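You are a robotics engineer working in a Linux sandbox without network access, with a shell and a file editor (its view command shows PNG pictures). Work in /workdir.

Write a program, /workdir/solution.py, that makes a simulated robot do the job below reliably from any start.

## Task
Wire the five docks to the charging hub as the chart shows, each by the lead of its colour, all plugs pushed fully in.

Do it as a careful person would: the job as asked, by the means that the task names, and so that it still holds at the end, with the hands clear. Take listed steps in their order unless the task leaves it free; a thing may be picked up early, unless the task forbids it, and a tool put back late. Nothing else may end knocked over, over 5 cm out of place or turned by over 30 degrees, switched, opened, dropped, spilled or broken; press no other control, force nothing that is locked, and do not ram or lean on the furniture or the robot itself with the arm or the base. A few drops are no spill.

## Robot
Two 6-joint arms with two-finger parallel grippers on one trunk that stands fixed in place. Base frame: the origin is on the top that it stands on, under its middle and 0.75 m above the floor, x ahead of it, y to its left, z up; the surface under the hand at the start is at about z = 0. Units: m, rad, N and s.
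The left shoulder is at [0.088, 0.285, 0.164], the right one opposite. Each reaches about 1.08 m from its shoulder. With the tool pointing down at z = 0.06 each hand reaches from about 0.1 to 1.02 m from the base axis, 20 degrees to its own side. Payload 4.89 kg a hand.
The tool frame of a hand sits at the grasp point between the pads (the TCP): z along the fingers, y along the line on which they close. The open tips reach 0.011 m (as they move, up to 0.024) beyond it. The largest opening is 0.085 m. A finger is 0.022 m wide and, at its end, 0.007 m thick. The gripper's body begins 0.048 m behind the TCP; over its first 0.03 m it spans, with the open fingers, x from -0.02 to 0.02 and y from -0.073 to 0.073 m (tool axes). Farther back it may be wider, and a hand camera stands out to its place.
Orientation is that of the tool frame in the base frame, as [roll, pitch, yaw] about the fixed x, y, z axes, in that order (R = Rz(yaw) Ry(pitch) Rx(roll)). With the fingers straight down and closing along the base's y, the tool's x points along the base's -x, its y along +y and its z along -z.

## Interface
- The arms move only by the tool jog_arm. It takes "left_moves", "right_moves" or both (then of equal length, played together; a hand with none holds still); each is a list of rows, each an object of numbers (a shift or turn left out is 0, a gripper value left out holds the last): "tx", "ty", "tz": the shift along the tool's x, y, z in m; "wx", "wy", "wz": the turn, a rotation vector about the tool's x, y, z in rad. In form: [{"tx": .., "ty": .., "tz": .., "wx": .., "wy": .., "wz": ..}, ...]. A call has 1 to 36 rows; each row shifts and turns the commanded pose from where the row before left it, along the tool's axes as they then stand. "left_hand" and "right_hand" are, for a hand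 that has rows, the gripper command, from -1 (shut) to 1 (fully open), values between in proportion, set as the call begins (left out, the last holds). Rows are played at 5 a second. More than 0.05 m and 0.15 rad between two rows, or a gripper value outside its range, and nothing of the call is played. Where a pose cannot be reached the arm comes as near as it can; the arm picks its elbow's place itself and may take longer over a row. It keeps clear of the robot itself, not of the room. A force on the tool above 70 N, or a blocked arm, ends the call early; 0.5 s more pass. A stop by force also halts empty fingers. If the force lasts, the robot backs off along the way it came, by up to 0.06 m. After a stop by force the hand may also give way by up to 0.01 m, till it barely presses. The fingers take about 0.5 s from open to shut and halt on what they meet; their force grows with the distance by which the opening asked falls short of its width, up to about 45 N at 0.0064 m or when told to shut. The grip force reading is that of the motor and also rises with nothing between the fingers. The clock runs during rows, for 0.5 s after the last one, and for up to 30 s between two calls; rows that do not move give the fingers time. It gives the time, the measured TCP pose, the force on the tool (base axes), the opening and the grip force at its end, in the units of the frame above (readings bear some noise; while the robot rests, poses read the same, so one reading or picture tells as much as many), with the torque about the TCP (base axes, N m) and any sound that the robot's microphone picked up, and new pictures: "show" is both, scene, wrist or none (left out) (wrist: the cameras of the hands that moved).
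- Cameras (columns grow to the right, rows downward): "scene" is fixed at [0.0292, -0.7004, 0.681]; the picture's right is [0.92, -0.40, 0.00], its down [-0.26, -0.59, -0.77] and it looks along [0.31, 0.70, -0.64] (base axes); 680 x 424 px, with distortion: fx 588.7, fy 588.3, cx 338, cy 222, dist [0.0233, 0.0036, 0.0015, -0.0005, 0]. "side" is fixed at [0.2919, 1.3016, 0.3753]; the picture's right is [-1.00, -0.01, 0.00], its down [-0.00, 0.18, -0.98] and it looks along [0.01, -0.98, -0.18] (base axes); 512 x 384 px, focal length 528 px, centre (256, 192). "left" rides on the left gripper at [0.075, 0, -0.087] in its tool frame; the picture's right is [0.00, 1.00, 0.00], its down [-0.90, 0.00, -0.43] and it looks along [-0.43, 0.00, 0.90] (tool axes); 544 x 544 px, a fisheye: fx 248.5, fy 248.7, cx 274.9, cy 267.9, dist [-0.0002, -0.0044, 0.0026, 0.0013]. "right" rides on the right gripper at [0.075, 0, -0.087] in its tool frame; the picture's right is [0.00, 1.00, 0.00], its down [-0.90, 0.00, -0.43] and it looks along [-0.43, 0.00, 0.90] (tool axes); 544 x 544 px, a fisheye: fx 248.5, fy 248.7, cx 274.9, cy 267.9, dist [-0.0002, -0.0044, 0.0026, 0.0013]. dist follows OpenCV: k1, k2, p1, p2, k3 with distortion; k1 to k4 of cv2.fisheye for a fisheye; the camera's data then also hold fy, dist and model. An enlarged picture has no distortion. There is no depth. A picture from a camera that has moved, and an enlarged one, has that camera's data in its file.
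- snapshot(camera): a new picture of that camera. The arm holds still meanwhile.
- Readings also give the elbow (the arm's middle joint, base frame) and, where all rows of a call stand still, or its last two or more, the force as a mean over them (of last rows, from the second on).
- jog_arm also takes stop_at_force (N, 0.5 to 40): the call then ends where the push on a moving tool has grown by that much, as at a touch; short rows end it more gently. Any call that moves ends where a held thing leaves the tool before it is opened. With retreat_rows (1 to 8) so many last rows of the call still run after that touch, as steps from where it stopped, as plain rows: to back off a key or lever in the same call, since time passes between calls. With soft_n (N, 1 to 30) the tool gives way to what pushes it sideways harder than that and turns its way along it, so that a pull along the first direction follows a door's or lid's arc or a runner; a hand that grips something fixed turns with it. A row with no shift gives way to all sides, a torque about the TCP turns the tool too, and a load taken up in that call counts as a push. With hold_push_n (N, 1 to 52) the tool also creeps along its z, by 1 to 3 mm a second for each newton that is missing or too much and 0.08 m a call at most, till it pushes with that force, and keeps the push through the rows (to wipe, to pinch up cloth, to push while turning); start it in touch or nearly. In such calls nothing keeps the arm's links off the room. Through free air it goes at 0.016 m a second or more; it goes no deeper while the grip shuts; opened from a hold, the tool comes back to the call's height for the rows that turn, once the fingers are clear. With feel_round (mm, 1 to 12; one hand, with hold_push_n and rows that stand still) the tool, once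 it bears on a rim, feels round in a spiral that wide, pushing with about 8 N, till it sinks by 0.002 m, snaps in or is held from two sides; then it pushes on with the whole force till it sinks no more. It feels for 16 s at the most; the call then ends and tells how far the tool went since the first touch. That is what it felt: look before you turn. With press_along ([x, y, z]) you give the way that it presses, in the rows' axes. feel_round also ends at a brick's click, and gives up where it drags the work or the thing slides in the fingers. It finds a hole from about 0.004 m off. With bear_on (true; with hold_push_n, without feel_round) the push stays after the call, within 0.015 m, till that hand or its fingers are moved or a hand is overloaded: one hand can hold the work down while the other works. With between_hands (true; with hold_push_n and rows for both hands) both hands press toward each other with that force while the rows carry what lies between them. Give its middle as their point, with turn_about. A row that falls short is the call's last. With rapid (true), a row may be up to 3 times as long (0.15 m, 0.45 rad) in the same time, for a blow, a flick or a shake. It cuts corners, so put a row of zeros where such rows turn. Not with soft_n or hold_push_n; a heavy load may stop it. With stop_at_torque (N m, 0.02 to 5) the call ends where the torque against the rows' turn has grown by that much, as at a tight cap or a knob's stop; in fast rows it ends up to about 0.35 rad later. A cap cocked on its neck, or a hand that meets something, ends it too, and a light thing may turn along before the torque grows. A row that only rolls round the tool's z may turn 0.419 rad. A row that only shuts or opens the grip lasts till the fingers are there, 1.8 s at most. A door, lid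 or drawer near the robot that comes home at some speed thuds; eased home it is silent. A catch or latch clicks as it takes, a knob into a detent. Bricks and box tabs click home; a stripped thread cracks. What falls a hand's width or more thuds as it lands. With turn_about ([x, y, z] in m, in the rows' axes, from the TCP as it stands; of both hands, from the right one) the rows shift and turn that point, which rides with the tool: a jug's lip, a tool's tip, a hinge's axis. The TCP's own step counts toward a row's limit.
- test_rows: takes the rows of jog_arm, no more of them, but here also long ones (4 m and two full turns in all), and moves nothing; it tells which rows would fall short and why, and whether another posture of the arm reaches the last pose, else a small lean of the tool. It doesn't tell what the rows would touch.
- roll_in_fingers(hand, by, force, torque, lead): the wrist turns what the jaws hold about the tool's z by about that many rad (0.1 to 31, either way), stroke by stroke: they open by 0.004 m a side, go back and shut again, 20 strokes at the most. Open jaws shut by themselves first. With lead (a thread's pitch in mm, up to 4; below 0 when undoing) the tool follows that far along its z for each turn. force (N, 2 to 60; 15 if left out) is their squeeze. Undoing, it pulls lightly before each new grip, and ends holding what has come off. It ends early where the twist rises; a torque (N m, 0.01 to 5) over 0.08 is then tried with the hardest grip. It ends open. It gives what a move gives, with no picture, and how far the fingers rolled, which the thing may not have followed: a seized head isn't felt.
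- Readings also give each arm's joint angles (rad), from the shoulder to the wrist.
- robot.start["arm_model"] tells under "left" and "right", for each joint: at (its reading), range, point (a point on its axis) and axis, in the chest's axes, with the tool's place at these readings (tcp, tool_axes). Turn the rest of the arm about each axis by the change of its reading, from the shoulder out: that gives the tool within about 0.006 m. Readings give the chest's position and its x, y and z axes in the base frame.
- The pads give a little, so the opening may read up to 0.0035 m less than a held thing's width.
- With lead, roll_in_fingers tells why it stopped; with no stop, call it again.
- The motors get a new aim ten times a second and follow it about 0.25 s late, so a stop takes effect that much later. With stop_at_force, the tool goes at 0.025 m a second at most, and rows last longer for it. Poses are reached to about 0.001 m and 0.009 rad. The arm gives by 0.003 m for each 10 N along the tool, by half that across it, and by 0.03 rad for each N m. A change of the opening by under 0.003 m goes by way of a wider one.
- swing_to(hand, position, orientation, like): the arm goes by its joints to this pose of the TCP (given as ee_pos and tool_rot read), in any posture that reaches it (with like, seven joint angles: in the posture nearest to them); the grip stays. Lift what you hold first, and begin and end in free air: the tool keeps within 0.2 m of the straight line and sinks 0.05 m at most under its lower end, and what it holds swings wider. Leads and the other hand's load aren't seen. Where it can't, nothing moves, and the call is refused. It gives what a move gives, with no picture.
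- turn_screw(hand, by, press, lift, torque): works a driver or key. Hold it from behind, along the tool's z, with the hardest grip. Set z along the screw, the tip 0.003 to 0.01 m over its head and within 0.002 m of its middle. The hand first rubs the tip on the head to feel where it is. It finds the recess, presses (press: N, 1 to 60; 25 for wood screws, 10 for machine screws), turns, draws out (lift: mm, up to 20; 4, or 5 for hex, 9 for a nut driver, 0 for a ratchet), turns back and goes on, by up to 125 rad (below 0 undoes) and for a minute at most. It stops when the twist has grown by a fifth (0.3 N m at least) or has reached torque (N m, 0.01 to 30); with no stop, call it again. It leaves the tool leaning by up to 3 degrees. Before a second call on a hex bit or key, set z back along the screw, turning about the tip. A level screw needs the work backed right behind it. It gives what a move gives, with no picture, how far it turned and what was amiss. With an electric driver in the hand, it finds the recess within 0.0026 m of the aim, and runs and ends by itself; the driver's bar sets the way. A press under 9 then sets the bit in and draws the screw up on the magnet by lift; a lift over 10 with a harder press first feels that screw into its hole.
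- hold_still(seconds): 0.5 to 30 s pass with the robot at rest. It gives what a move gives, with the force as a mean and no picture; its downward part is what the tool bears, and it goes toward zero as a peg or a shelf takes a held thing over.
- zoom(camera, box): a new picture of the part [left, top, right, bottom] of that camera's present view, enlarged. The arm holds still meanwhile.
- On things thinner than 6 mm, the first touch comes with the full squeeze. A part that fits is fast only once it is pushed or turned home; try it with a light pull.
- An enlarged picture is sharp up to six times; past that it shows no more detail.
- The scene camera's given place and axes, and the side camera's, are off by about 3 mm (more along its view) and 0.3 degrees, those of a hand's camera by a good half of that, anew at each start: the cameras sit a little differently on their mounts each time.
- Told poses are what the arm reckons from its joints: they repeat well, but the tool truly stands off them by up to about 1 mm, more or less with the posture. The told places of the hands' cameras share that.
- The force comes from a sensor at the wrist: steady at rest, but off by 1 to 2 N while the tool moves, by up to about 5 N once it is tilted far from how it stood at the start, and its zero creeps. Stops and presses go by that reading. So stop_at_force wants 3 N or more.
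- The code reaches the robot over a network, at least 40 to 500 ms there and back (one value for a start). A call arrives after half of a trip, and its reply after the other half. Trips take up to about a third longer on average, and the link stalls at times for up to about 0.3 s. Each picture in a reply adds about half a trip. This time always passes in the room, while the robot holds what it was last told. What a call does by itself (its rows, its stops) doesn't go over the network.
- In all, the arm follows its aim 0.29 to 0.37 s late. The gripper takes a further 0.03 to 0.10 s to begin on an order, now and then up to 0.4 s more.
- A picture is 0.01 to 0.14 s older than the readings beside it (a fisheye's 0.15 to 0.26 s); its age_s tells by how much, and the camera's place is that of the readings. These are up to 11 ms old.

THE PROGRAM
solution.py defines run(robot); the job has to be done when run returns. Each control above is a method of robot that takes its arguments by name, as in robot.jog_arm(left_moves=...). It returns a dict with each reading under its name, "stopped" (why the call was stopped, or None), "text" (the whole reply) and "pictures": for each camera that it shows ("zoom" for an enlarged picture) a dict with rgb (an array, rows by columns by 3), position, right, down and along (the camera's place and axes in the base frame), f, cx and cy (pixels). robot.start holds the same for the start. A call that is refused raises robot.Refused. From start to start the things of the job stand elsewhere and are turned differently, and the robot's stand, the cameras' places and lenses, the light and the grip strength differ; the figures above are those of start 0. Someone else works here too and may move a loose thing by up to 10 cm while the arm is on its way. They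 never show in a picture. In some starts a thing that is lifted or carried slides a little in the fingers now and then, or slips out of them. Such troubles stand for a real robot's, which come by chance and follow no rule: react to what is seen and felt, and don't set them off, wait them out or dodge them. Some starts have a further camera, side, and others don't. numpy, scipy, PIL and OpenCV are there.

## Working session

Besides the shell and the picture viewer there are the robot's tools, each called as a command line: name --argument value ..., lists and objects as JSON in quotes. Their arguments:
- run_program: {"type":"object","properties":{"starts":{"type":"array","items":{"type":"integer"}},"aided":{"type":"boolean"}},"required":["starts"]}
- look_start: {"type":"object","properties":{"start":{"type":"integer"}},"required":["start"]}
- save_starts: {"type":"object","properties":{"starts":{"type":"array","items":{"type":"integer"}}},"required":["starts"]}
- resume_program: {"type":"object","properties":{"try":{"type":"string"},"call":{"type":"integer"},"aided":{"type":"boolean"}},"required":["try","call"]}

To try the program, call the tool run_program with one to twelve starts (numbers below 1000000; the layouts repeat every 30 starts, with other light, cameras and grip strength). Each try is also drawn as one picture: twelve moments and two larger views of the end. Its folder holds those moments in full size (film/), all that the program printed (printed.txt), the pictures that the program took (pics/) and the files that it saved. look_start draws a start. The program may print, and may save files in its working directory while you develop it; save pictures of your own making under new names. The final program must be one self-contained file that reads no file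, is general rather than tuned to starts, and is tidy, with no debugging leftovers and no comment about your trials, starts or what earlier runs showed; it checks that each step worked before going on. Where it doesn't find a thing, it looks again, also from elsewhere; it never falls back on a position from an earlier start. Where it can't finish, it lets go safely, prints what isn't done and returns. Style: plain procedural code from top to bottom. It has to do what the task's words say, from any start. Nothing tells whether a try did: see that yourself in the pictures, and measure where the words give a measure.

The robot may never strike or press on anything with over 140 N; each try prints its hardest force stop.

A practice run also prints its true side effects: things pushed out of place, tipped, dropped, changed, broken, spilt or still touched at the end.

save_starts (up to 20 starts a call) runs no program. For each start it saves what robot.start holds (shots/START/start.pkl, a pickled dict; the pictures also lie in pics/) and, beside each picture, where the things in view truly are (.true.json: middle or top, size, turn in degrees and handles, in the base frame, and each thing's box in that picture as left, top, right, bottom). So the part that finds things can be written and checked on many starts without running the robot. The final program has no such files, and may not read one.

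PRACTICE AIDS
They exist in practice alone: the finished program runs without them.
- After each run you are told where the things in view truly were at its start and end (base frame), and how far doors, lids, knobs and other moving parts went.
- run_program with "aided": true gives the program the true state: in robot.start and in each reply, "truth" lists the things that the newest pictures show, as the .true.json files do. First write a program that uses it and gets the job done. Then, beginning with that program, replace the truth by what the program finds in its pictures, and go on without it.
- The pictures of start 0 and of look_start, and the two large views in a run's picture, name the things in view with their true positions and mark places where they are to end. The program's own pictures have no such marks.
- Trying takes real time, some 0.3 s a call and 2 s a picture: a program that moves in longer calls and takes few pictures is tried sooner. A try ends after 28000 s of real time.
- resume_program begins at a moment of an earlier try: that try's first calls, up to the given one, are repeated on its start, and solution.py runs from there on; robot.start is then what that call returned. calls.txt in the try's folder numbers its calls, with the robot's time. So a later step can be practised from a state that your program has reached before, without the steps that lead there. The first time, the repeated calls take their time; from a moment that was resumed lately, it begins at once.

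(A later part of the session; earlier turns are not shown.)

```bash
cd /workdir && cat src/70_handle.py
```

```text
# ---------------------------------------------------------------- grips

def above(pose, height):
    return pose + np.r_[0, 0, height, 0, 0, 0]


def grip_on(plug, lean, about_turn=0.0):
    """The tool's place and axes in a plug's frame, with the pads reaching nearly to its underside."""
    axes = axes_of(make_pose(np.zeros(3), lean, about_turn))
    tips = np.array([-0.0107, 0.0, min(0.0015, plug["height"] / 6) - plug["height"] / 2 + 0.011 * abs(np.sin(lean))])
    return tips - FINGER_REACH * axes[:, 2], axes


def hand_at(front, frame, grip):
    """The hand's pose for a plug in this grip with its front face at a place."""
    roll, pitch, yaw = Rotation.from_matrix(frame @ grip[1]).as_euler("xyz")
    return make_pose(front + frame @ grip[0], -pitch, yaw, wrap(roll - np.pi))


def over_floor(pose, width, floor):
    """The pose, raised till fingers that stand open round this width are clear of a floor."""
    half = (width + FINGER_PLAY) / 2 + 0.007
    corners = np.array([[x, y, FINGER_REACH] for x in (-0.011, 0.011) for y in (-half, half)])
    return above(pose, max(0.0, floor - (pose[:3] + corners @ axes_of(pose).T)[:, 2].min()))


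def grasp_pose(plug, lean=GRASP_TILT, about_turn=0.0, floor=0.0006):
    return over_floor(hand_at(plug["front"], plug["frame"], grip_on(plug, lean, about_turn)), plug["width"], floor)


def socket_pose(socket, grip, offset=(0.0, 0.0, 0.0)):
    """The pose with the tip of the plug in the hand at this offset from a socket's mouth."""
    front = socket["place"] + world["axes"] @ offset + PLUGS[socket["kind"]]["tip"] * UP
    return hand_at(front, plug_frame(world["yaw"] + np.pi, np.pi / 2), grip)


def can_grasp(hand, pose):
    return (reachable(hand, pose, above(pose, 0.04), at_socket=True)
            and reachable(hand, above(pose, 0.08), raised(pose, CRUISE)))


def hands_for(plug, socket):
    """The hands that can take a plug as it lies and put it into the socket."""
    grip, pose = grip_on(plug, GRASP_TILT), grasp_pose(plug)
    return [hand for hand in hands() if can_grasp(hand, pose) and reachable(
        hand, socket_pose(socket, grip), socket_pose(socket, grip, [-0.012, 0, 0.07]), at_socket=True)]


def easy_for(socket, front, way):
    """Whether a plug laid about here can be taken for the socket."""
    return all(hands_for(level_plug(socket["kind"], front + slip * way, yaw_of(way) + turn), socket)
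               for slip in (-0.02, 0.015) for turn in (-0.17, 0.17))


def steep_grasp(plug, floor=0.0006):
    """Hand, lean and turn for taking a plug from as steeply above as may be; or None."""
    near = "left" if plug["front"][1] > 0 else "right"
    for tilt in np.radians([0, 12, -12, 24, -24, 36, -36]):
        for hand in hands() if abs(plug["front"][1]) < 0.12 else (near, OTHER[near]):
            for turn in sorted((0.0, np.pi), key=lambda turn: np.cos(plug["lie"][5] + turn)):
                lean = np.clip(tilt + np.cos(turn) * plug["lie"][4], -0.9, 0.9)
                if can_grasp(hand, grasp_pose(plug, lean, turn, floor)):
                    return hand, lean, turn
    return None


def crowded(plug, seen, behind, length):
    """Whether something lies where the fingertips come down beside a plug."""
    across = np.cross(UP, plug["way"])
    for side in (-1, 1):
        middle = plug["front"] * [1, 1, 0] - behind * plug["way"] + side * (plug["width"] / 2 + 0.0095) * across
        patch = grid(middle + 0.003 * UP, plug["way"], across, (length, 0.009), 0.0005)
        if (sample(seen["view"], patch, seen["bare"]) < 0.4).mean() > 0.03:
            return True
    return False


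# ---------------------------------------------------------------- taking up and laying down

def look_again(hand, lead, plug):
    """The plug as the hand that hovers over it sees it."""
    view = zoom(hand, plug["front"] - BODY / 2 * plug["way"], 0.04)
    lie, misfit = fit_plug([lead_in(view, lead["colour"])], plug["kind"], plug["lie"], [0, 1, 5])
    if misfit > 0.4 or np.linalg.norm(lie[:3] - plug["front"]) > 0.008:
        raise Trouble("the plug is no longer where it was")
    return {**plug, **lying_plug(plug["kind"], lie)}


def grasp(hand, lead, plug, lean, about_turn=0.0, floor=0.0006, short=0.0015):
    """Shuts the fingers on a plug or a cable; they may come to rest by so much short of their aim."""
    travel(hand, above(grasp_pose(plug, lean, about_turn, floor), 0.04), at_socket=True)
    set_fingers(hand, 0.042)
    if plug["kind"] != "cable":
        plug = look_again(hand, lead, plug)
    pose = grasp_pose(plug, lean, about_turn, floor)
    follow(hand, [above(pose, 0.02)], **{hand + "_hand": finger_order(plug["width"] + FINGER_PLAY)})
    if follow(hand, [pose], stop_at_force=6) and measured(hand)[2] > pose[2] + short:
        shift(hand, 0.05 * UP)
        raise Trouble("the fingers came down on something")
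    width, pose = set_fingers(hand, 0.0), measured(hand)
    place = plug["frame"].T @ (pose[:3] - plug["front"]) * [1, 0, 1]
    world["held"] = {"hand": hand, "lead": lead, "plug": plug, "width": width, "anchor": anchor_of(lead),
                     "slack": TETHER - plug.get("from plug", 0.0), "grip": (place, grip_on(plug, lean, about_turn)[1])}
    if not 0.3 * plug["width"] < width < 0.021:
        let_go(hand)
        raise Trouble(f"the fingers hold {width * 1000:.0f} mm")
    inspect(hand)


def let_go(hand):
    """Opens the fingers a little and draws them back."""
    world["held"] = None
    set_fingers(hand, world["reply"][hand + "_grip_width"] + FINGER_PLAY)
    back = measured(hand) + np.r_[axes_of(measured(hand)) @ [0, 0, -0.035], 0, 0, 0]
    up = raised(back, CRUISE)
    follow(hand, [back, up] if path_is_clear(hand, [back, up], at_socket=True) else [back], 0.7)


def carry(hand, path, pace=0.5):
    stopped = follow(hand, path, pace)
    if stopped:
        raise Trouble(f"stopped while carrying: {stopped}")


def room_at(colour, *places):
    """How much bare table there is round each of the places, the lead of this colour aside."""
    points, shares, hidden = world["table"]
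    bare = (cv2.blur(shares["wood"] + shares["shade"] + shares[colour], (3, 3)) > 0.5) & ~hidden
    room = ndimage.distance_transform_edt(bare) * 0.0015
    return [ndimage.map_coordinates(room, ((some - points[0, 0]) @ -world["axes"][:, :2] / 0.0015).T, order=1)
            for some in places]


def lies_from(source, reach, start, colour):
    """Places and ways for what is drawn from start over the table, the best first.

    Its cable comes from the source and should end up straight for that reach.
    """
    x, y, yaw = (part.ravel() for part in np.meshgrid(np.arange(0.1, world["origin"][0] + 0.01, 0.02),
                                                      np.arange(-0.36, 0.37, 0.024), np.radians(np.arange(0, 360, 15))))
    fronts, ways = np.c_[x, y, 0 * x], np.c_[np.cos(yaw), np.sin(yaw), 0 * x]
    out = (fronts - source)[:, :2]
    bend = wrap(np.arctan2(out[:, 1], out[:, 0]) - yaw)
    front, rear, cable = room_at(colour, fronts + 0.005 * ways, fronts - 0.03 * ways, fronts - 0.08 * ways)
    worth = (np.minimum(np.minimum(front, rear), 0.035) + 0.4 * np.minimum(cable, 0.015) - 0.008 * bend ** 2
             - 0.15 * np.maximum(reach - np.linalg.norm(out, axis=1), 0) - 0.04 * np.linalg.norm(fronts - start, axis=1))
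    return [(fronts[n], ways[n]) for n in np.argsort(-worth) if min(front[n], rear[n]) > 0.012]


def lay_down(hand, source, reach, suits):
    """Draws what the hand holds to bare table, to a lie that suits, and lets go. False if there is none.

    It is kept low, since a cable that hangs from a level plug stays bent. A plug on edge is tipped over.
    """
    held, start = world["held"], measured(hand)
    plug = held["plug"]
    on_edge = plug["kind"] in ("wide", "flat") and held["width"] < 0.0105
    rolls = np.copysign(0.8, plug["roll"]) * np.array([-1, 1]) if on_edge else [0.0]
    for front, way in lies_from(source, reach, start[:3] * [1, 1, 0], held["lead"]["colour"]):
        if held["anchor"] is not None and np.linalg.norm((front - held["anchor"])[:2]) > held["slack"] - 0.04:
            continue
        poses = [over_floor(hand_at(front + plug["height"] / 2 * UP, plug_frame(yaw_of(way), 0.0, roll), held["grip"]),
                            plug["width"], 0.001) for roll in rolls]
        pose = next((pose for pose in poses if can_grasp(hand, pose)), None)
        if pose is None or not suits(front, way):
            continue
        low = min(start[2], pose[2] + plug["low"]) + 0.03
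        path = find_path(hand, start, above(pose, 0.02), low, detours=start[2] > low)
        if path:
            carry(hand, path)
            follow(hand, [above(pose, -0.001)], stop_at_force=4)
            held["lead"]["last seen"] = front
            let_go(hand)
            return True
    return False


def move_plug(lead, plug, socket):
    """Takes a plug from above and lays it where it can be taken for the socket."""
    floor = plug["low"] + (0.0043 if crowded(plug, plug["sightings"][0], 0.0107, 0.026) else 0.0006)
    choice = steep_grasp(plug, floor)
    if not choice:
        return False
    hand, lean, turn = choice
    grasp(hand, lead, plug, lean, turn, floor, short=plug["low"] + plug["height"] - 0.003 - floor)
    source = plug["front"] - 0.13 * plug["way"]
    if plug["kind"] != socket["kind"]:
        return lay_down(hand, source, 0.32, lambda front, way: True)
    return lay_down(hand, source, 0.13, lambda front, way: (np.linalg.norm((front - plug["front"])[:2]) > 0.03
                                                            and easy_for(socket, front, way)))


def tow_plug(lead, plug, socket):
    """Draws a plug that the fingers cannot get at into the open by its cable."""
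    seen, stretch = trace_cable(lead, plug)
    places = [{**level_plug("cable", place + 0.0107 * way, yaw_of(way)), "low": 0.0, "from plug": 0.03 + 0.01 * number}
              for number, (place, way) in enumerate(stretch) if number > 1]
    for cable in sorted(places, key=lambda cable: abs(cable["from plug"] - 0.08) + crowded(cable, seen, 0.0107, 0.026)):
        choice = steep_grasp(cable)
        if choice:
            grasp(choice[0], lead, cable, *choice[1:], short=0.005)
            length = cable["from plug"]
            return lay_down(choice[0], plug["front"], length + 0.1, lambda front, way: (
                room_at(lead["colour"], [front - length * way])[0] > 0.02
                and steep_grasp(level_plug(plug["kind"], front - length * way, yaw_of(-way)))))
    return False


# ---------------------------------------------------------------- plugging in

def hang_pose(place, yaw, height=HANG):
    return make_pose([place[0], place[1], height], 0.0, yaw)


def lift_whole(hand):
    """Lifts a lead by the plug in the hand till its other end hangs free."""
    pose = measured(hand)
    inward = np.array([0.3, 0.0]) - pose[:2]
    for share in (0.0, 0.2, 0.4, 0.7, 1.0):
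        top = hang_pose(pose[:2] + share * inward, pose[5])
        path = reachable(hand, top) and find_path(hand, pose, top, 0.1)
        if path:
            return carry(hand, path)
    raise Trouble("no room to lift the lead")


def bring_to_hub(hand, lead):
    """Carries a lead by its wide plug toward the hub, setting the other plug down where it is easily taken."""
    port, dock = lead["hub"]["place"] * [1, 1, 0], lead["dock"]["place"]
    lift_whole(hand)
    side = np.sign(to_station(dock)[1] - to_station(port)[1])
    turns, reaches = np.transpose(list(product(np.radians([*range(-90, -20, 10), *range(30, 91, 10)]), (0.18, 0.22, 0.25))))
    ways = np.array([heading(world["yaw"] + np.pi + turn) for turn in turns])
    fronts = port + reaches[:, None] * ways
    worth = (np.minimum(np.min(room_at(lead["colour"], fronts, fronts - 0.035 * ways), axis=0), 0.05)
             - 0.008 * abs(turns + 0.9 * side) - 0.1 * abs(reaches - 0.22)
             + [0.03 * easy_for(lead["dock"], front, way) for front, way in zip(fronts, ways)])
    for best in np.argsort(-worth):
        front, way = fronts[best], ways[best]
        trail = [hang_pose(front - back * way, world["yaw"] + np.sign(turns[best]) * np.pi / 2, height)
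                 for back, height in ((0.02, HANG), (0.04, 0.3), (0.21, 0.15))]
        path = reachable(hand, *trail) and path_is_clear(hand, trail) and find_path(hand, measured(hand), trail[0], HANG)
        if path:
            carry(hand, path, 0.35)
            carry(hand, trail[1:], 0.4)
            lead["last seen"] = front
            return
    raise Trouble("no place for the lead's other end")


def lift_tethered(hand):
    pose, anchor = measured(hand), world["held"]["anchor"]
    nearer = raised(pose + np.r_[0.2 * (anchor - pose[:3])[:2], 0, 0, 0, 0], CRUISE)
    for path in ([above(pose, 0.04), nearer], [raised(pose, CRUISE)]):
        if path_is_clear(hand, [pose, *path], at_socket=True):
            return carry(hand, path)
    raise Trouble("no room to lift the plug")


def press(hand, force, rows=3, **options):
    down = axes_of(measured(hand)).T @ -UP
    return jog(hand, [{}] * rows, hold_push_n=force, press_along=[float(part) for part in down], **options)


def plug_in(hand, socket):
    """Feels the plug in the hand into a socket, pushes it home and lets go."""
    grip = world["held"]["grip"]
    travel(hand, socket_pose(socket, grip, [-0.012, 0, 0.07]), CRUISE, 0.5)
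    for aside, radius in ((0.0, 4), (0.008, 7), (-0.008, 10)):
        follow(hand, [socket_pose(socket, grip, [-0.012, aside, 0.015])], 0.4, stop_at_force=8)
        if not follow(hand, [socket_pose(socket, grip, [-0.012, aside, -0.008])], 0.05, stop_at_force=3):
            break
        deck = measured(hand)[2]
        extra = deck - socket_pose(socket, grip)[2]
        follow(hand, [socket_pose(socket, grip, [*place, extra + 0.002]) for place in ([-0.012, aside], [0, 0])], 0.2)
        world["sounds"].clear()
        follow(hand, [socket_pose(socket, grip, [0, 0, extra - 0.003])], 0.04, stop_at_force=3)
        inspect(hand)
        press(hand, 16, feel_round=radius)
        if "snap" not in world["sounds"] and deck - measured(hand)[2] > 0.002:
            print("jam", deck - measured(hand)[2])
            press(hand, 18, rows=15, soft_n=2)
        print(f"{socket['kind']} {hand} extra {extra*1000:.1f} depth {(deck - measured(hand)[2])*1000:.1f} {world['sounds']} off {(measured(hand)-socket_pose(socket, grip))[:2]*1000}")
        if "snap" in world["sounds"]:
            socket["seated"] = True
            world["wiring"].append(to_station(socket["place"]) + [[-0.006, -0.01, -DECK], [0.006, 0.01, 0.045]])
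            return let_go(hand)
        shift(hand, 0.02 * UP, 0.2)
    shift(hand, 0.06 * UP, 0.4)
    raise Trouble("the plug did not go in")


def seat_plug(lead, plug, socket):
    """Takes a plug as it lies and puts it into the socket. False if it does not lie well for that."""
    if plug["kind"] != socket["kind"] or plug["on edge"] or crowded(plug, plug["sightings"][0], 0.019, 0.014):
        return False
    able = hands_for(plug, socket)
    if not able:
        return False
    hand = able[0]
    grasp(hand, lead, plug, GRASP_TILT)
    if abs(world["held"]["width"] - plug["width"]) > 0.0015:
        width = world["held"]["width"]
        let_go(hand)
        raise Trouble(f"the plug sits askew, {width * 1000:.0f} mm wide")
    if anchor_of(lead) is None:
        bring_to_hub(hand, lead)
    else:
        lift_tethered(hand)
    plug_in(hand, socket)
    return True


def free_hand(socket):
    """After a step that failed: lays down what a hand still holds."""
    held = world["held"]
    if not held:
        return
    hand, lead = held["hand"], held["lead"]
    try:
        source = lead["last seen"] if held["anchor"] is None else held["anchor"]
        if not (lay_down(hand, source, 0.2, lambda front, way: easy_for(socket, front, way))
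                or lay_down(hand, source, 0.2, lambda front, way: True)):
            raise Trouble("no place to lay the plug")
    except Trouble as trouble:
        print(trouble)
        world["held"] = None
        shift(hand, (0.03 - measured(hand)[2]) * UP, stop_at_force=4)
        let_go(hand)


def connect(lead, end):
    """Seats one end of a lead. A way of handling the plug that fails gives place to the next."""
    socket, before, ways = lead[end], np.zeros(3), []
    for _ in range(10):
        try:
            plug = find_plug(lead, socket["kind"])
            note(lead, end, plug)
            if not ways or np.linalg.norm(plug["front"] - before) > 0.015:
                before, ways = plug["front"], [seat_plug, move_plug, tow_plug]
            while ways and not ways.pop(0)(lead, plug, socket) and not world["held"]:
                pass
        except Trouble as trouble:
            print(f"{lead['colour']} lead, {end} end: {trouble}")
        free_hand(socket)
        if socket.get("seated"):
            return True
    return False
```

```bash
cd /workdir && cat src/80_init.py src/90_run.py w/dbg.py build.sh; cat src/68_find.py
```

```text
# ---------------------------------------------------------------- the job

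def set_up(robot):
    start = robot.start
    world.clear()
    world.update({"robot": robot, "reply": start, "sounds": [], "shoulder": {}, "parked": {}, "mount": {},
                  "lens": {}, "camera error": {}, "wiring": [], "held": None, "out": "right",
                  "fixtures": np.array([[[0.0, -1.0, 0.0], [1.0, 1.0, 0.2]]])})
    set_station([0, 0], 0.0)
    for hand in SIDE:
        pose = measured(hand)
        view = as_view(hand, start["pictures"][hand]) if hand in start["pictures"] else snapshot(hand)
        tool = axes_of(pose)
        world["lens"][hand] = view
        world["mount"][hand] = (tool.T @ (view["told"][0] - pose[:3]), view["told"][1] @ tool)
        world["camera error"][hand] = np.zeros(6)
        world["shoulder"][hand] = np.add(start["chest position"], start["arm_model"][hand]["point"][0])
        world["parked"][hand] = idle_beads(hand, parking_arc(hand)[-1])


def place_leads(leads):
    """Notes where each lead lies, and sorts those first that lie among the hub and the docks."""
    hand = stand(from_station([-0.05, 0.0, 0.42]), 0.05, np.pi)
    table = table_map(snapshot(hand))
    for lead in leads:
        spots = plug_spots(table, lead["colour"])
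        lead["last seen"] = spots[0] if spots else from_station([-0.1, 0.0, 0.0])
        lead["rear"] = max((to_station(spot)[0] for spot in spots[:2]), default=-1)
    return sorted(leads, key=lambda lead: lead["rear"] < -0.03)


def run(robot):
    set_up(robot)
    sockets = find_station()
    ports = measure_hub()
    docks = [measure_dock(rough) for rough in sockets]
    leads = place_leads(read_chart(ports, docks))
    print([(l["colour"], to_station(l["hub"]["place"])[1].round(3), to_station(l["dock"]["place"])[:2].round(4).tolist()) for l in leads])
    for lead in leads:
        if connect(lead, "hub"):
            connect(lead, "dock")
    hand = stand(from_station([-0.05, 0.0, 0.42]), 0.05, np.pi)
    snapshot(hand)
    park(hand)


import time, pickle, json
np.set_printoptions(precision=4, suppress=True, linewidth=200)
_call = call
CAP = 1300
DBG = {"n": 0, "truth": {}, "t0": time.time(), "pic": 0}
def log(*a):
    with open("log.txt", "a") as f:
        print(*a, file=f)
def call(name, **arguments):
    r = _call(name, **arguments)
    DBG["n"] += 1
    if r.get("clock", 0) > CAP:
        log("## CAP")
        raise SystemExit
    for t in r.get("truth") or []:
        DBG["truth"][t["name"]] = t
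    if r.get("pictures"):
        DBG["pic"] += 1
        with open("truth.jsonl", "a") as f:
            f.write(json.dumps({"n": DBG["n"], "pic": DBG["pic"], "tag": DBG.get("tag"), "truth": r.get("truth"),
              "cam": {h: e.tolist() for h, e in world["camera error"].items()}, "origin": world["origin"].tolist(), "yaw": world.get("yaw", 0),
              "hand": arguments.get("camera"), "pose": {h: measured(h).tolist() for h in SIDE}}) + "\n")
    ex = [l[:200] for l in r["text"].split("\n") if l and not l.startswith(("left_", "right_", "chest", "clock", "left j", "right j"))]
    hand = next((h for h in SIDE if h + "_moves" in arguments), None)
    if hand:
        m = measured(hand)
        log(f"  [{DBG['n']}] t={r['clock']} {hand} n={len(arguments[hand+'_moves'])} {m[:3]} {np.degrees(m[3:]).round(1)} F={r[hand+'_force']} w={r[hand+'_grip_width']}", {k: v for k, v in arguments.items() if not k.endswith("moves") and k != "press_along"} or "", ex or "")
    else:
        log(f"  [{DBG['n']}] pic{DBG['pic']} {name} {arguments}")
    return r
_print = print
def print(*a, **k):
    if "file" in k:
        return _print(*a, **k)
    log("##", round(world["reply"]["clock"]), *a)
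def truth_of(colour, kind):
    return DBG["truth"].get(colour + (" wide" if kind == "wide" else " small") + " plug")
def inspect(hand):
    held = world["held"]
    if not DBG["truth"]: return
    DBG["tag"] = "inhand " + held["lead"]["colour"] + " " + held["plug"]["kind"]
    pose = measured(hand)
    zoom(hand, pose[:3] + axes_of(pose) @ [-0.003, 0, 0.03], 0.04)
    DBG["tag"] = None
    t = truth_of(held["lead"]["colour"], held["plug"]["kind"])
    if t and held["plug"]["kind"] != "cable":
        F = axes_of(pose) @ held["grip"][1].T
        c = pose[:3] - F @ held["grip"][0] - F[:, 0] * (0.036 - t["size"][2] / 2)
        log("##    inhand pic", DBG["pic"], hand, "err", (F.T @ (np.array(t["centre"]) - c) * 1e3).round(1), "tilt", t["tilt"], "thought", round(np.degrees(np.arccos(-F[2, 0]))), "w", world["reply"][hand + "_grip_width"])
def note(lead, end, p):
    t = truth_of(lead["colour"], p["kind"]); s = ""
    if t:
        c = p["front"] - plug_frame(*p["lie"][:2:-1])[:, 0] * (0.036 - t["size"][2] / 2)
        s = f"true slope {90 - t['tilt']} err {((c - np.array(t['centre'])) * 1e3).round(1)}"
    print(lead["colour"], end, p["kind"], "pic", DBG["pic"], p["front"][:2].round(3), np.degrees(p["lie"][3:]).round(), "low", round(p["low"] * 1e3), "views", len(p["sightings"]), "mis", round(p["misfit"], 2), s)
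def _wrap(name):
    f = globals()[name]
    def g(*a, **k):
        t0 = time.process_time()
        r = f(*a, **k)
        log("##   ", name, r, round(time.process_time() - t0, 1), "s", "to", world["reply"]["clock"])
        return r
    globals()[name] = g
for _n in ("move_plug", "tow_plug"): _wrap(_n)
#!/bin/bash
# usage: build.sh [extra files appended after the sources]
cd /workdir; cat src/*.py "$@" > solution.py; python3 -m py_compile solution.py && cp solution.py w/sol.py; wc -l solution.py
# ---------------------------------------------------------------- finding a lead's plugs

def anchor_of(lead):
    """Where the lead is fast, if one of its plugs is seated."""
    seated = [lead[end] for end in ("hub", "dock") if lead[end].get("seated")]
    return seated[0]["place"] + 0.036 * UP if seated else None


def side_views(hand, seen):
    """Poses that show a plug from another side than a sighting does, the nearest first."""
    now, middle, poses = measured(hand), seen["front"] - BODY / 2 * seen["way"], []
    for slant, ahead, height in product((0.75, -0.75, 0.45, -0.45, 0.0), (0.0, 0.4, -0.4), (0.25, 0.32)):
        sight = -unit(UP + slant * np.cross(UP, seen["way"]) + ahead * seen["way"])
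        place = middle + height * sight / sight[2]
        if abs(slant - slant_of(seen)) < 0.45 or box_gap(beads(middle - 0.03 * sight, place, 0.0, 20), FIXTURES) == 0:
            continue
        for yaw in now[5] + np.radians(np.arange(0, 360, 45)):
            if abs(sight @ heading(yaw + np.pi / 2)) < 0.45:
                tilt = np.clip(np.arctan2(sight @ heading(yaw), -sight[2]) + 0.25, -0.4, 0.65)
                poses.append(camera_pose(hand, place, tilt, yaw))
    return (pose for pose in sorted(poses, key=lambda pose: leg_length(now, pose)) if reachable(hand, pose))


def measure_plug(hand, lead, seen):
    """Adds a view from the side to a sighting and returns the plug, or None if it is none."""
    kinds = [lead[end]["kind"] for end in ("hub", "dock") if not lead[end].get("seated")]
    spot = seen["front"] - BODY / 2 * seen["way"]
    for pose in islice(side_views(hand, seen), 0, 25, 24):
        try:
            travel(hand, pose)
        except Trouble:
            continue
        second = sight_plug(zoom(hand, spot, 0.05), lead["colour"], spot)
        plug = second and second["way"] @ seen["way"] > 0.4 and plug_from([seen, second], kinds)
        if plug:
            return plug
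    return plug_from([seen], kinds) if seen["misfit"] < 0.15 else None


def find_plug(lead, kind):
    """The lead's loose plug of this kind; failing that, its other loose plug."""
    x, y = lead["last seen"][:2]
    front, other = world["origin"][0] - 0.09, None
    for number, place in enumerate(([np.clip(x, 0.22, 0.42), np.clip(0.7 * y, -0.2, 0.2)], [front, 0.0], [0.34, 0.2],
                                    [0.34, -0.2], [front + 0.12, 0.0], [0.22, 0.1], [0.22, -0.1])):
        hand = stand([*place, 0.38], 0.1, np.pi)
        if not hand:
            continue
        world["table"], sightings = table_map(snapshot(hand)), []
        for spot in plug_spots(world["table"], lead["colour"]):
            seen = sight_plug(zoom(hand, spot, 0.045), lead["colour"], spot)
            if seen:
                width = PLUGS[kind]["width"] + 0.005 * abs(slant_of(seen))
                sightings.append((abs(seen["width"] - width) + 0.01 * seen["misfit"], seen))
                if sightings[-1][0] < 0.0015:
                    break
        for _, seen in sorted(sightings, key=lambda sighting: sighting[0])[:3]:
            plug = measure_plug(hand, lead, seen)
            if plug and plug["kind"] == kind:
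                lead["last seen"] = plug["front"]
                return plug
            other = other or plug
        if other and number > 0:
            return other
    raise Trouble(f"no loose {lead['colour']} plug is to be seen")


def trace_cable(lead, plug):
    """Looks at the cable behind a plug. Returns the view, and places and ways along it, 0.01 apart."""
    middle = plug["front"] - 0.1 * plug["way"]
    for share in (0.0, 0.3, 0.6, 1.0):
        hand = stand([*(middle[:2] + share * ([0.3, 0.0] - middle[:2])), 0.36], 0.25, np.pi)
        if hand:
            break
    else:
        raise Trouble("no view of the cable")
    seen = lead_in(zoom(hand, middle, 0.11), lead["colour"])
    view = seen["view"]
    place, way, stretch = plug["front"] - 0.03 * plug["frame"][:, 0], -plug["way"], []
    place = at_height(view, place, plug["low"] + 0.002)
    for _ in range(18):
        ways = np.array([heading(yaw_of(way) + turn) for turn in np.radians(np.arange(-45, 46, 3))])
        colour = sample(view, place + ways[:, None] * np.linspace(0.004, 0.016, 7)[:, None], seen["share"])
        if colour.mean(axis=1).max() < 0.3:
            break
        way = unit(colour.mean(axis=1) ** 4 @ ways)
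        place = place + 0.01 * way
        stretch.append((place, way))
    return seen, stretch
```

```bash
cd /workdir && cat src/40_cam.py src/60_plugs.py src/65_survey.py
```

```text
# ---------------------------------------------------------------- cameras

def mounted(hand):
    """Place and axes (rows: right, down, along) of the hand's camera in the tool frame, as corrected."""
    place, axes = world["mount"][hand]
    error = world["camera error"][hand]
    return place + error[:3] @ axes, Rotation.from_rotvec(error[3:]).as_matrix() @ axes


def as_view(hand, picture):
    return {**picture, "hand": hand, "told": (np.array(picture["position"], float), np.array(
        [picture["right"], picture["down"], picture["along"]], float))}


def eye(view):
    place, axes = view["told"]
    error = world["camera error"][view["hand"]]
    return place + error[:3] @ axes, Rotation.from_rotvec(error[3:]).as_matrix() @ axes


def project(view, points):
    place, axes = eye(view)
    local = (np.asarray(points, float) - place) @ axes.T
    x, y, z = local[..., 0], local[..., 1], local[..., 2]
    if view.get("model") == "fisheye":
        radius = np.hypot(x, y) + 1e-9
        angle = np.arctan2(radius, z)
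        scale = angle * np.polyval([*view["dist"][::-1], 1], angle ** 2) / radius
    else:
        scale = 1 / np.maximum(z, 1e-6)
    return np.stack([view["cx"] + view["f"] * x * scale,
                     view["cy"] + view.get("fy", view["f"]) * y * scale], axis=-1)


def sight_line(view, point):
    place = eye(view)[0]
    return place, unit(point - place)


def at_height(view, point, height):
    """Where the line of sight through a point crosses another height."""
    place, way = sight_line(view, point)
    return place + way * (height - place[2]) / way[2]


def sample(view, points, image=None):
    pixels = project(view, points).astype(np.float32)
    image = view["rgb"] if image is None else image
    return cv2.remap(image.astype(np.float32), pixels[..., 0], pixels[..., 1], cv2.INTER_LINEAR)


def grid(middle, down, right, size, step):
    """The points of a flat patch, rows along down and columns along right."""
    rows, columns = (np.arange(-round(s / step / 2), round(s / step / 2) + 1) * step for s in size)
    return middle + rows[:, None, None] * np.asarray(down) + columns[None, :, None] * np.asarray(right)


def grid_point(points, row, column):
    return points[0, 0] + row * (points[1, 0] - points[0, 0]) + column * (points[0, 1] - points[0, 0])


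def snapshot(hand):
    return as_view(hand, call("snapshot", camera=hand)["pictures"][hand])


def zoom(hand, middle, radius):
    """An enlarged picture of the ball of this radius round a point."""
    pose, (place, axes) = measured(hand), world["mount"][hand]
    tool = axes_of(pose)
    now = {**world["lens"][hand], "hand": hand, "told": (pose[:3] + tool @ place, axes @ tool.T)}
    half = max(45.0, now["f"] * radius / np.linalg.norm(middle - now["told"][0]))
    rows, columns = world["lens"][hand]["rgb"].shape[:2]
    u, v = np.clip(project(now, middle), half, [columns - half, rows - half])
    box = [int(round(edge)) for edge in (u - half, v - half, u + half, v + half)]
    return as_view(hand, call("zoom", camera=hand, box=box)["pictures"]["zoom"])


def camera_pose(hand, place, tilt, yaw):
    """The pose that puts the hand's camera at a place."""
    pose = make_pose(place, tilt, yaw)
    pose[:3] -= axes_of(pose) @ mounted(hand)[0]
    return pose


# ---------------------------------------------------------------- seeing plugs

# Logarithmic colour against the table's wood: red over green, blue over green, brightness.
TINTS = {
    "wood": (0.0, 0.0, 0.0), "shade": (0.0, 0.0, -0.7), "dark": (-0.1, 0.3, -1.0), "grey": (-0.1, 0.3, -0.4),
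    "white": (-0.11, 0.31, 0.3), "red": (0.55, 0.2, -0.45), "green": (-0.58, -0.06, 0.0),
    "blue": (-0.42, 0.72, -0.25), "yellow": (0.06, -0.48, 0.15),
}
# Places in a plug's middle plane: ahead of its body's front face, and across.
AHEAD, ACROSS = grid(np.array([-0.014, 0.0]), [1, 0], [0, 1], (0.056, 0.03), 0.0005).transpose(2, 0, 1)


def log_colour(image):
    red, green, blue = np.moveaxis(np.log(np.asarray(image, np.float32) + 8), -1, 0)
    return np.stack([red - green, blue - green, green], axis=-1)


def wood_in(image):
    """The table's colour: yellower than most else in a picture, but less so than a yellow lead."""
    colours = log_colour(cv2.blur(image, (3, 3))[::3, ::3]).reshape(-1, 3)
    colours = colours[colours[:, 2] >= min(3.9, np.median(colours[:, 2]))]
    low, high = np.percentile(colours[:, 1], [18, 45])
    return np.median(colours[(colours[:, 1] >= low) & (colours[:, 1] <= high)], axis=0)


def tint_shares(image, wood):
    """For each tint, how surely each pixel has it."""
    colour = log_colour(cv2.GaussianBlur(image, (0, 0), 0.8)) - wood
    apart = np.array([(((colour - tint) * [1, 1, 0.4]) ** 2).sum(axis=-1) for tint in TINTS.values()], np.float32)
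    odds = np.exp((apart.min(axis=0) - apart) / 0.03)
    return dict(zip(TINTS, odds / odds.sum(axis=0)))


def lead_in(view, colour):
    """A close view with the pixels of a lead's colour and those of the bare table."""
    shares = tint_shares(view["rgb"], wood_in(view["rgb"]))
    share = shares[colour] + shares["grey"] * (colour == "white")
    return {"view": view, "share": cv2.GaussianBlur(share, (0, 0), 1.5), "bare": shares["wood"] + shares["shade"]}


def behind_fixture(view, points):
    """Which points a view cannot show for the hub, the docks and what stands behind them."""
    start, ends = to_station(eye(view)[0]), to_station(points)
    hidden = np.zeros(points.shape[:-1], bool)
    for box in world["fixtures"]:
        crossings = np.array([(corner - start) / (ends - start + 1e-9) for corner in box])
        enters, leaves = crossings.min(axis=0).max(axis=-1), crossings.max(axis=0).min(axis=-1)
        hidden |= (enters < leaves) & (enters < 1)
    return hidden


def table_map(view):
    """The table before the docks as a view shows it: points, tint shares, and where it is hidden."""
    points, image = top_view(view, [0.24, 0.0, 0.005], (0.72, 1.3), 0.0015)
    hidden = behind_fixture(view, points) | (image.max(axis=2) < 12)
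    wood = wood_in(top_view(view, eye(view)[0] * [1, 1, 0], (0.3, 0.4), 0.002)[1])
    colour = log_colour(image) - wood
    woody = ((abs(colour) < [0.22, 0.22, 0.6]).all(axis=2) & ~hidden).astype(np.float32)[..., None]
    local = cv2.blur(colour * woody, (45, 45)) / (cv2.blur(woody, (45, 45))[..., None] + 0.02)
    return points, tint_shares(image, wood + local), hidden


def plug_spots(table, colour):
    """Places where a blob of the colour might be a plug, the likeliest first."""
    points, shares, hidden = table
    size, step = (0.045, 0.045), 0.0015
    core, ring = disc_shape(size, step, 0.009), disc_shape(size, step, 0.044) - disc_shape(size, step, 0.03)
    score = cv2.filter2D(shares[colour], -1, core / core.sum() - ring / ring.sum()) - 0.2 * hidden
    score -= 0.5 * cv2.filter2D(1 - shares["wood"] - shares["shade"], -1, ring / ring.sum())
    spots = []
    while len(spots) < 6:
        row, column, best = peak(score)
        if best < 0.2:
            break
        spots.append(grid_point(points, row, column))
        score[np.linalg.norm(points - spots[-1], axis=2) < 0.022] = 0
    return spots


def plug_outline(width, longer=0.0):
    """A plug's coloured part as seen from above, and how much each place counts."""
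    body = np.minimum(width / 2 - abs(ACROSS), BODY / 2 + longer - abs(AHEAD + BODY / 2))
    neck = np.minimum(np.interp(AHEAD, [-0.037, -0.035, -BODY], [0.0019, 0.0026, 0.0033]) - abs(ACROSS), -0.01 - AHEAD)
    metal = (AHEAD > 0.0005) & (AHEAD < 0.012) & (abs(ACROSS) < 0.008)
    return np.clip(np.maximum(body, neck) / 0.0012 + 0.5, 0, 1), ~metal


def fit_outline(view, share, front, way):
    """Slides, turns and widens a level plug's outline till it fits the pixels of its colour."""
    across = np.cross(UP, way)
    sight = sight_line(view, front)[1]

    def placed(guess):
        turned = np.cos(guess[2]) * way + np.sin(guess[2]) * across
        return front + guess[0] * way + guess[1] * across, turned

    def misses(guess):
        middle, turned = placed(guess)
        points = middle + AHEAD[..., None] * turned + ACROSS[..., None] * np.cross(UP, turned)
        outline, counts = plug_outline(guess[3], 0.0035 * abs(sight @ turned / sight[2]))
        return (sample(view, points, share) - outline)[counts]

    steps = np.array([0.0003, 0.0003, 0.015, 0.0003])
    fit = least_squares(misses, [0, 0, 0, 0.013], x_scale=steps, max_nfev=25, ftol=1e-3, jac=lambda guess: np.array(
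        [(misses(guess + step) - misses(guess - step)) / (2 * step.sum()) for step in np.diag(steps)]).T)
    front, way = placed(fit.x)
    return {"front": front, "way": way, "width": fit.x[3],
            "misfit": 2 * fit.cost / max(plug_outline(fit.x[3])[0].sum(), 1)}


def sight_plug(view, colour, spot):
    """The plug of this colour near a spot in an enlarged view, taken to lie level; or None."""
    pixels = lead_in(view, colour)
    share = pixels["share"]
    inner, outer = plug_outline(0.009)[0], plug_outline(0.02)[0]
    around = (1 - outer) * plug_outline(0.02)[1]
    pattern = (inner / inner.sum() - around / around.sum())[::2, ::2].astype(np.float32)
    guesses = []
    for yaw in np.radians(np.arange(0, 360, 10)):
        points = grid(spot, heading(yaw), heading(yaw + np.pi / 2), (0.09, 0.06), 0.001)
        row, column, score = peak(cv2.matchTemplate(sample(view, points, share), pattern, cv2.TM_CCORR))
        guesses.append((score, grid_point(points, row - AHEAD[0, 0] / 0.001, column - ACROSS[0, 0] / 0.001), heading(yaw)))
    best = max(guesses, key=lambda guess: guess[0])
    opposite = max((guess for guess in guesses if guess[2] @ best[2] < -0.8), key=lambda guess: guess[0])
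    seen = min((fit_outline(view, share, front, way) for _, front, way in (best, opposite)), key=lambda fit: fit["misfit"])
    if seen["misfit"] > 0.45 or not 0.0065 < seen["width"] < 0.028:
        return None
    return {**seen, **pixels}


def slant_of(seen):
    """How far from the side a plug was seen: the camera's offset across it over the camera's height."""
    offset = eye(seen["view"])[0] - seen["front"]
    return offset @ np.cross(UP, seen["way"]) / offset[2]


def plug_frame(yaw, slope=0.0, roll=0.0):
    """A plug's axes as columns: toward its tip, across, up. With slope the tip points down."""
    return Rotation.from_euler("xyz", [roll, slope, yaw]).as_matrix()


def prism(*sections):
    """Points round the sections (place along the plug, width, thickness, corner radius) of a convex part."""
    turns = np.radians(np.arange(11.25, 360, 22.5))
    ways = np.c_[np.cos(turns), np.sin(turns)]
    return np.vstack([np.c_[np.full(len(ways), along), np.sign(ways) * [width / 2 - corner, thick / 2 - corner] + corner * ways]
                      for along, width, thick, corner in sections])


def plug_parts(kind):
    """A plug's body, strain relief, stub of cable and metal tip."""
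    width, thick, corner, tip = PLUGS[kind].values()
    metal = (width - 0.005, thick - 0.005, min(corner, thick / 2 - 0.0025))
    return [prism((0.0, width, thick, corner), (-BODY, width, thick, corner)),
            prism((-BODY, 0.0066, 0.0066, 0.0033), (-0.035, 0.0052, 0.0052, 0.0026)),
            prism((-0.035, 0.004, 0.004, 0.002), (-0.07, 0.004, 0.004, 0.002)),
            prism((0.0, *metal), (tip, *metal))]


def depth_inside(corners, pixels):
    """How far inside the corners' convex hull the pixels lie."""
    hull = cv2.convexHull(corners.astype(np.float32)).reshape(-1, 2)
    normals = (np.roll(hull, -1, axis=0) - hull)[:, ::-1] * [-1, 1]
    normals /= np.linalg.norm(normals, axis=1)[:, None] + 1e-9
    return (normals @ pixels.T - (hull * normals).sum(axis=1)[:, None]).min(axis=0)


def fit_plug(sightings, kind, lie, free):
    """Fits a plug's outline to the views. Its lie is [x, y, z of its front face, roll, slope, yaw].

    Only the free entries of the lie change. Returns the lie and the share of the outline that is amiss.
    """
    parts, patches = plug_parts(kind), []
    way = plug_frame(*lie[:2:-1])[:, 0]
    middle = lie[:3] - 0.014 * way
    for seen in sightings:
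        place, sight = sight_line(seen["view"], middle)
        across = unit(np.cross(sight, way))
        points = grid(middle, np.cross(across, sight), across, (0.054, 0.032), 0.0006)
        blur = 0.0012 * seen["view"]["f"] / np.linalg.norm(middle - place)
        patches.append((seen["view"], project(seen["view"], points).reshape(-1, 2), blur,
                        sample(seen["view"], points, seen["share"]).ravel()))

    def changed(change):
        return lie + np.eye(6)[free].T @ change

    def misses(change):
        now, result = changed(change), []
        frame = plug_frame(*now[:2:-1])
        for view, pixels, blur, share in patches:
            depths = [depth_inside(project(view, now[:3] + part @ frame.T), pixels) / blur for part in parts]
            depth = np.max(depths[:3], axis=0)
            coloured, metal = np.clip([depth + 0.5, depths[3] + 0.5], 0, 1)
            result.append((share - coloured) * (1 - 0.8 * metal * (1 - coloured)) * np.clip(1.6 + 0.35 * depth, 0.3, 1))
        return np.concatenate(result)

    steps = np.array([0.0003, 0.0003, 0.0003, 0.04, 0.015, 0.015])[free]
    fit = least_squares(misses, np.zeros(len(free)), x_scale=10 * steps, max_nfev=15, ftol=3e-3, jac=lambda change: np.array(
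        [(misses(change + step) - misses(change - step)) / (2 * step.sum()) for step in np.diag(steps)]).T)
    return changed(fit.x), 2 * fit.cost / len(patches) / (BODY * 0.015 / 0.0006 ** 2)


def lying_plug(kind, lie):
    """A plug as the fingers meet it: its width and height, and the frame in which to take it."""
    roll = 0.0 if kind == "round" else wrap(2 * lie[3]) / 2
    on_edge = abs(roll) > 0.7
    askew = roll - on_edge * np.sign(roll) * np.pi / 2
    sizes = PLUGS[kind]["width"], PLUGS[kind]["thick"]
    return {"kind": kind, "lie": lie, "front": lie[:3], "way": heading(lie[5]), "roll": roll, "on edge": on_edge,
            "width": sizes[int(on_edge)], "height": sizes[1 - on_edge],
            "frame": plug_frame(lie[5], lie[4], np.sign(askew) * np.clip(abs(askew) - 0.26, 0, 0.26))}


def level_plug(kind, front, yaw):
    return lying_plug(kind, np.array([front[0], front[1], PLUGS[kind]["thick"] / 2, 0.0, 0.0, yaw]))


def underside(kind, lie):
    return (lie[:3] + np.vstack(plug_parts(kind)[::3]) @ plug_frame(*lie[:2:-1]).T)[:, 2].min()


def plug_from(sightings, kinds):
    """The plug that two sightings from different sides show, or None. One sighting is taken as level."""
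    first = sightings[0]
    lie, free = np.r_[first["front"], 0, 0, yaw_of(first["way"])], [0, 1, 5]
    if len(sightings) > 1:
        lines = [sight_line(seen["view"], seen["front"] - 0.01 * seen["way"]) for seen in sightings]
        reach = np.linalg.lstsq(np.c_[lines[0][1], -lines[1][1]], lines[1][0] - lines[0][0], rcond=None)[0]
        way = unit(np.cross(*[np.cross(sight, seen["way"]) for (_, sight), seen in zip(lines, sightings)]))
        way *= np.sign(way @ first["way"])
        lie = np.r_[lines[0][0] + reach[0] * lines[0][1] + 0.01 * way, 0, -np.arcsin(way[2]), yaw_of(way)]
        free = [0, 1, 2, 3, 4, 5]
    fits = [(*fit_plug(sightings, kind, lie + [0, 0, 0, roll, 0, 0], [n for n in free if n != 3 or kind != "round"]), kind)
            for kind in kinds for roll in ([0.0] if kind == "round" else [0.0, np.pi / 2, -0.8, 0.8])]
    lie, misfit, kind = min(fits, key=lambda fit: fit[1] + 0.012 * abs(np.sin(fit[0][3]))
                            + min(4 * abs(underside(fit[2], fit[0])), 0.02) * (len(sightings) > 1))
    if misfit > 0.4:
        return None
    low = underside(kind, lie)
    if low < 0.0025:
        lie[:3], low = at_height(first["view"], lie[:3], lie[2] - low), 0.0
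    return {**lying_plug(kind, lie), "low": low, "misfit": misfit, "sightings": sightings}


# ---------------------------------------------------------------- the survey

# Boxes in the station's frame that the arms keep out of: hub, docks, docked things, the leaning chart.
FIXTURES = np.array([
    [[-0.036, -0.125, 0.0], [0.024, 0.125, DECK]],
    [[0.088, -0.32, 0.0], [0.21, 0.32, DECK]],
    [[0.15, -0.32, 0.0], [0.21, 0.32, 0.19]],
    [[0.23, -0.36, 0.0], [0.5, 0.36, 0.15]],
    [[0.29, -0.36, 0.0], [0.5, 0.36, 0.28]],
])


def stand(place, tilt, yaw, among=None):
    """Brings a hand's camera to a place, fingers open. Returns that hand, or None if neither gets there."""
    for hand in among or hands():
        pose = camera_pose(hand, place, tilt, yaw)
        if reachable(hand, pose):
            try:
                travel(hand, pose)
            except Trouble as trouble:
                print(trouble)
                continue
            if world["reply"][hand + "_grip_width"] < 0.07:
                set_fingers(hand, 0.085)
            return hand
    return None


def find_station():
    """Sets the station's frame roughly and returns the rough places of the docks' sockets."""
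    for place in ([0.33, 0.0, 0.42], [0.42, -0.1, 0.45], [0.42, 0.1, 0.45], [0.25, 0.0, 0.45]):
        hand = stand(place, 0.0, np.pi)
        if hand:
            view = snapshot(hand)
            sockets = spot_docks(view) if spot_hub(view) else None
            if sockets:
                world["fixtures"] = FIXTURES
                return sockets
            set_station([0, 0], 0.0)
    raise Trouble("the hub and its docks are not to be seen")


def measure_hub():
    """Looks at the ports from several sides with each hand; this also calibrates the cameras."""
    middle, sightings = from_station([0, 0, DECK]), []
    for hand in hands():
        for turn, height in ((0, 0.33), (1.2, 0.33), (1.2, 0.17), (0, 0.17), (-1.2, 0.17), (-1.2, 0.33)):
            if stand(middle + height * UP, 0.2, world["yaw"] + np.pi + turn, [hand]):
                sightings += spot_ports(zoom(hand, middle, 0.3 * height + 0.005))
    if len(sightings) < 15 or fit_hub(sightings) > 0.0015:
        raise Trouble("the hub's ports could not be measured")
    return [{"place": place, "kind": "wide"} for place in port_places([*world["origin"][:2], world["yaw"]])]


def measure_dock(rough):
    """A dock's socket, with the lettering on the dock's front."""
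    for offset in ([-0.13, 0, 0.17], [-0.11, 0, 0.22], [-0.12, 0.08, 0.2], [-0.12, -0.08, 0.2], [-0.15, 0, 0.3]):
        hand = stand(rough + world["axes"] @ offset, -0.3, world["yaw"] + np.pi)
        if hand:
            view = zoom(hand, rough - 0.01 * world["axes"][:, 0], 0.06)
            socket = spot_socket(view, rough)
            name = dock_name(view, socket["place"]) if socket else None
            if name is not None:
                return {**socket, "name": name}
    raise Trouble("a dock's socket or name could not be made out")


def zoom_on(hand, patches):
    points = np.reshape(patches, (-1, 3))
    return zoom(hand, points.mean(axis=0), 0.55 * np.ptp(points, axis=0).max() + 0.02)


def read_chart(ports, docks):
    """The leads that the chart asks for, each with its colour, port and dock."""
    yaw = world["yaw"] + np.pi
    for aside, high in ((0.0, 0.0), (0.08, 0.03), (-0.08, 0.03), (0.0, 0.06), (0.15, 0.0), (-0.15, 0.0)):
        hand = stand(from_station([0.0, aside / 3, 0.34 + high]), 0.1, yaw)
        view = hand and zoom(hand, from_station([0, 0, DECK]), 0.105)
        hand = hand and stand(from_station([0.1, aside, 0.42 + high]), -0.55, yaw)
        rows = hand and spot_chart(snapshot(hand))
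        if not rows:
            continue
        numbers = zoom_on(hand, [row["number"] for row in rows])
        names = zoom_on(hand, [row["name"] for row in rows])
        port_of = pair_up([lettering(sample(numbers, row["number"]), light=True) for row in rows],
                          [port_number(view, port["place"]) for port in ports])
        dock_of = pair_up([lettering(sample(names, row["name"])) for row in rows], [dock["name"] for dock in docks])
        if port_of is not None and dock_of is not None:
            return [{"colour": row["colour"], "hub": ports[port], "dock": docks[dock]}
                    for row, port, dock in zip(rows, port_of, dock_of)]
    raise Trouble("the chart could not be read")
```

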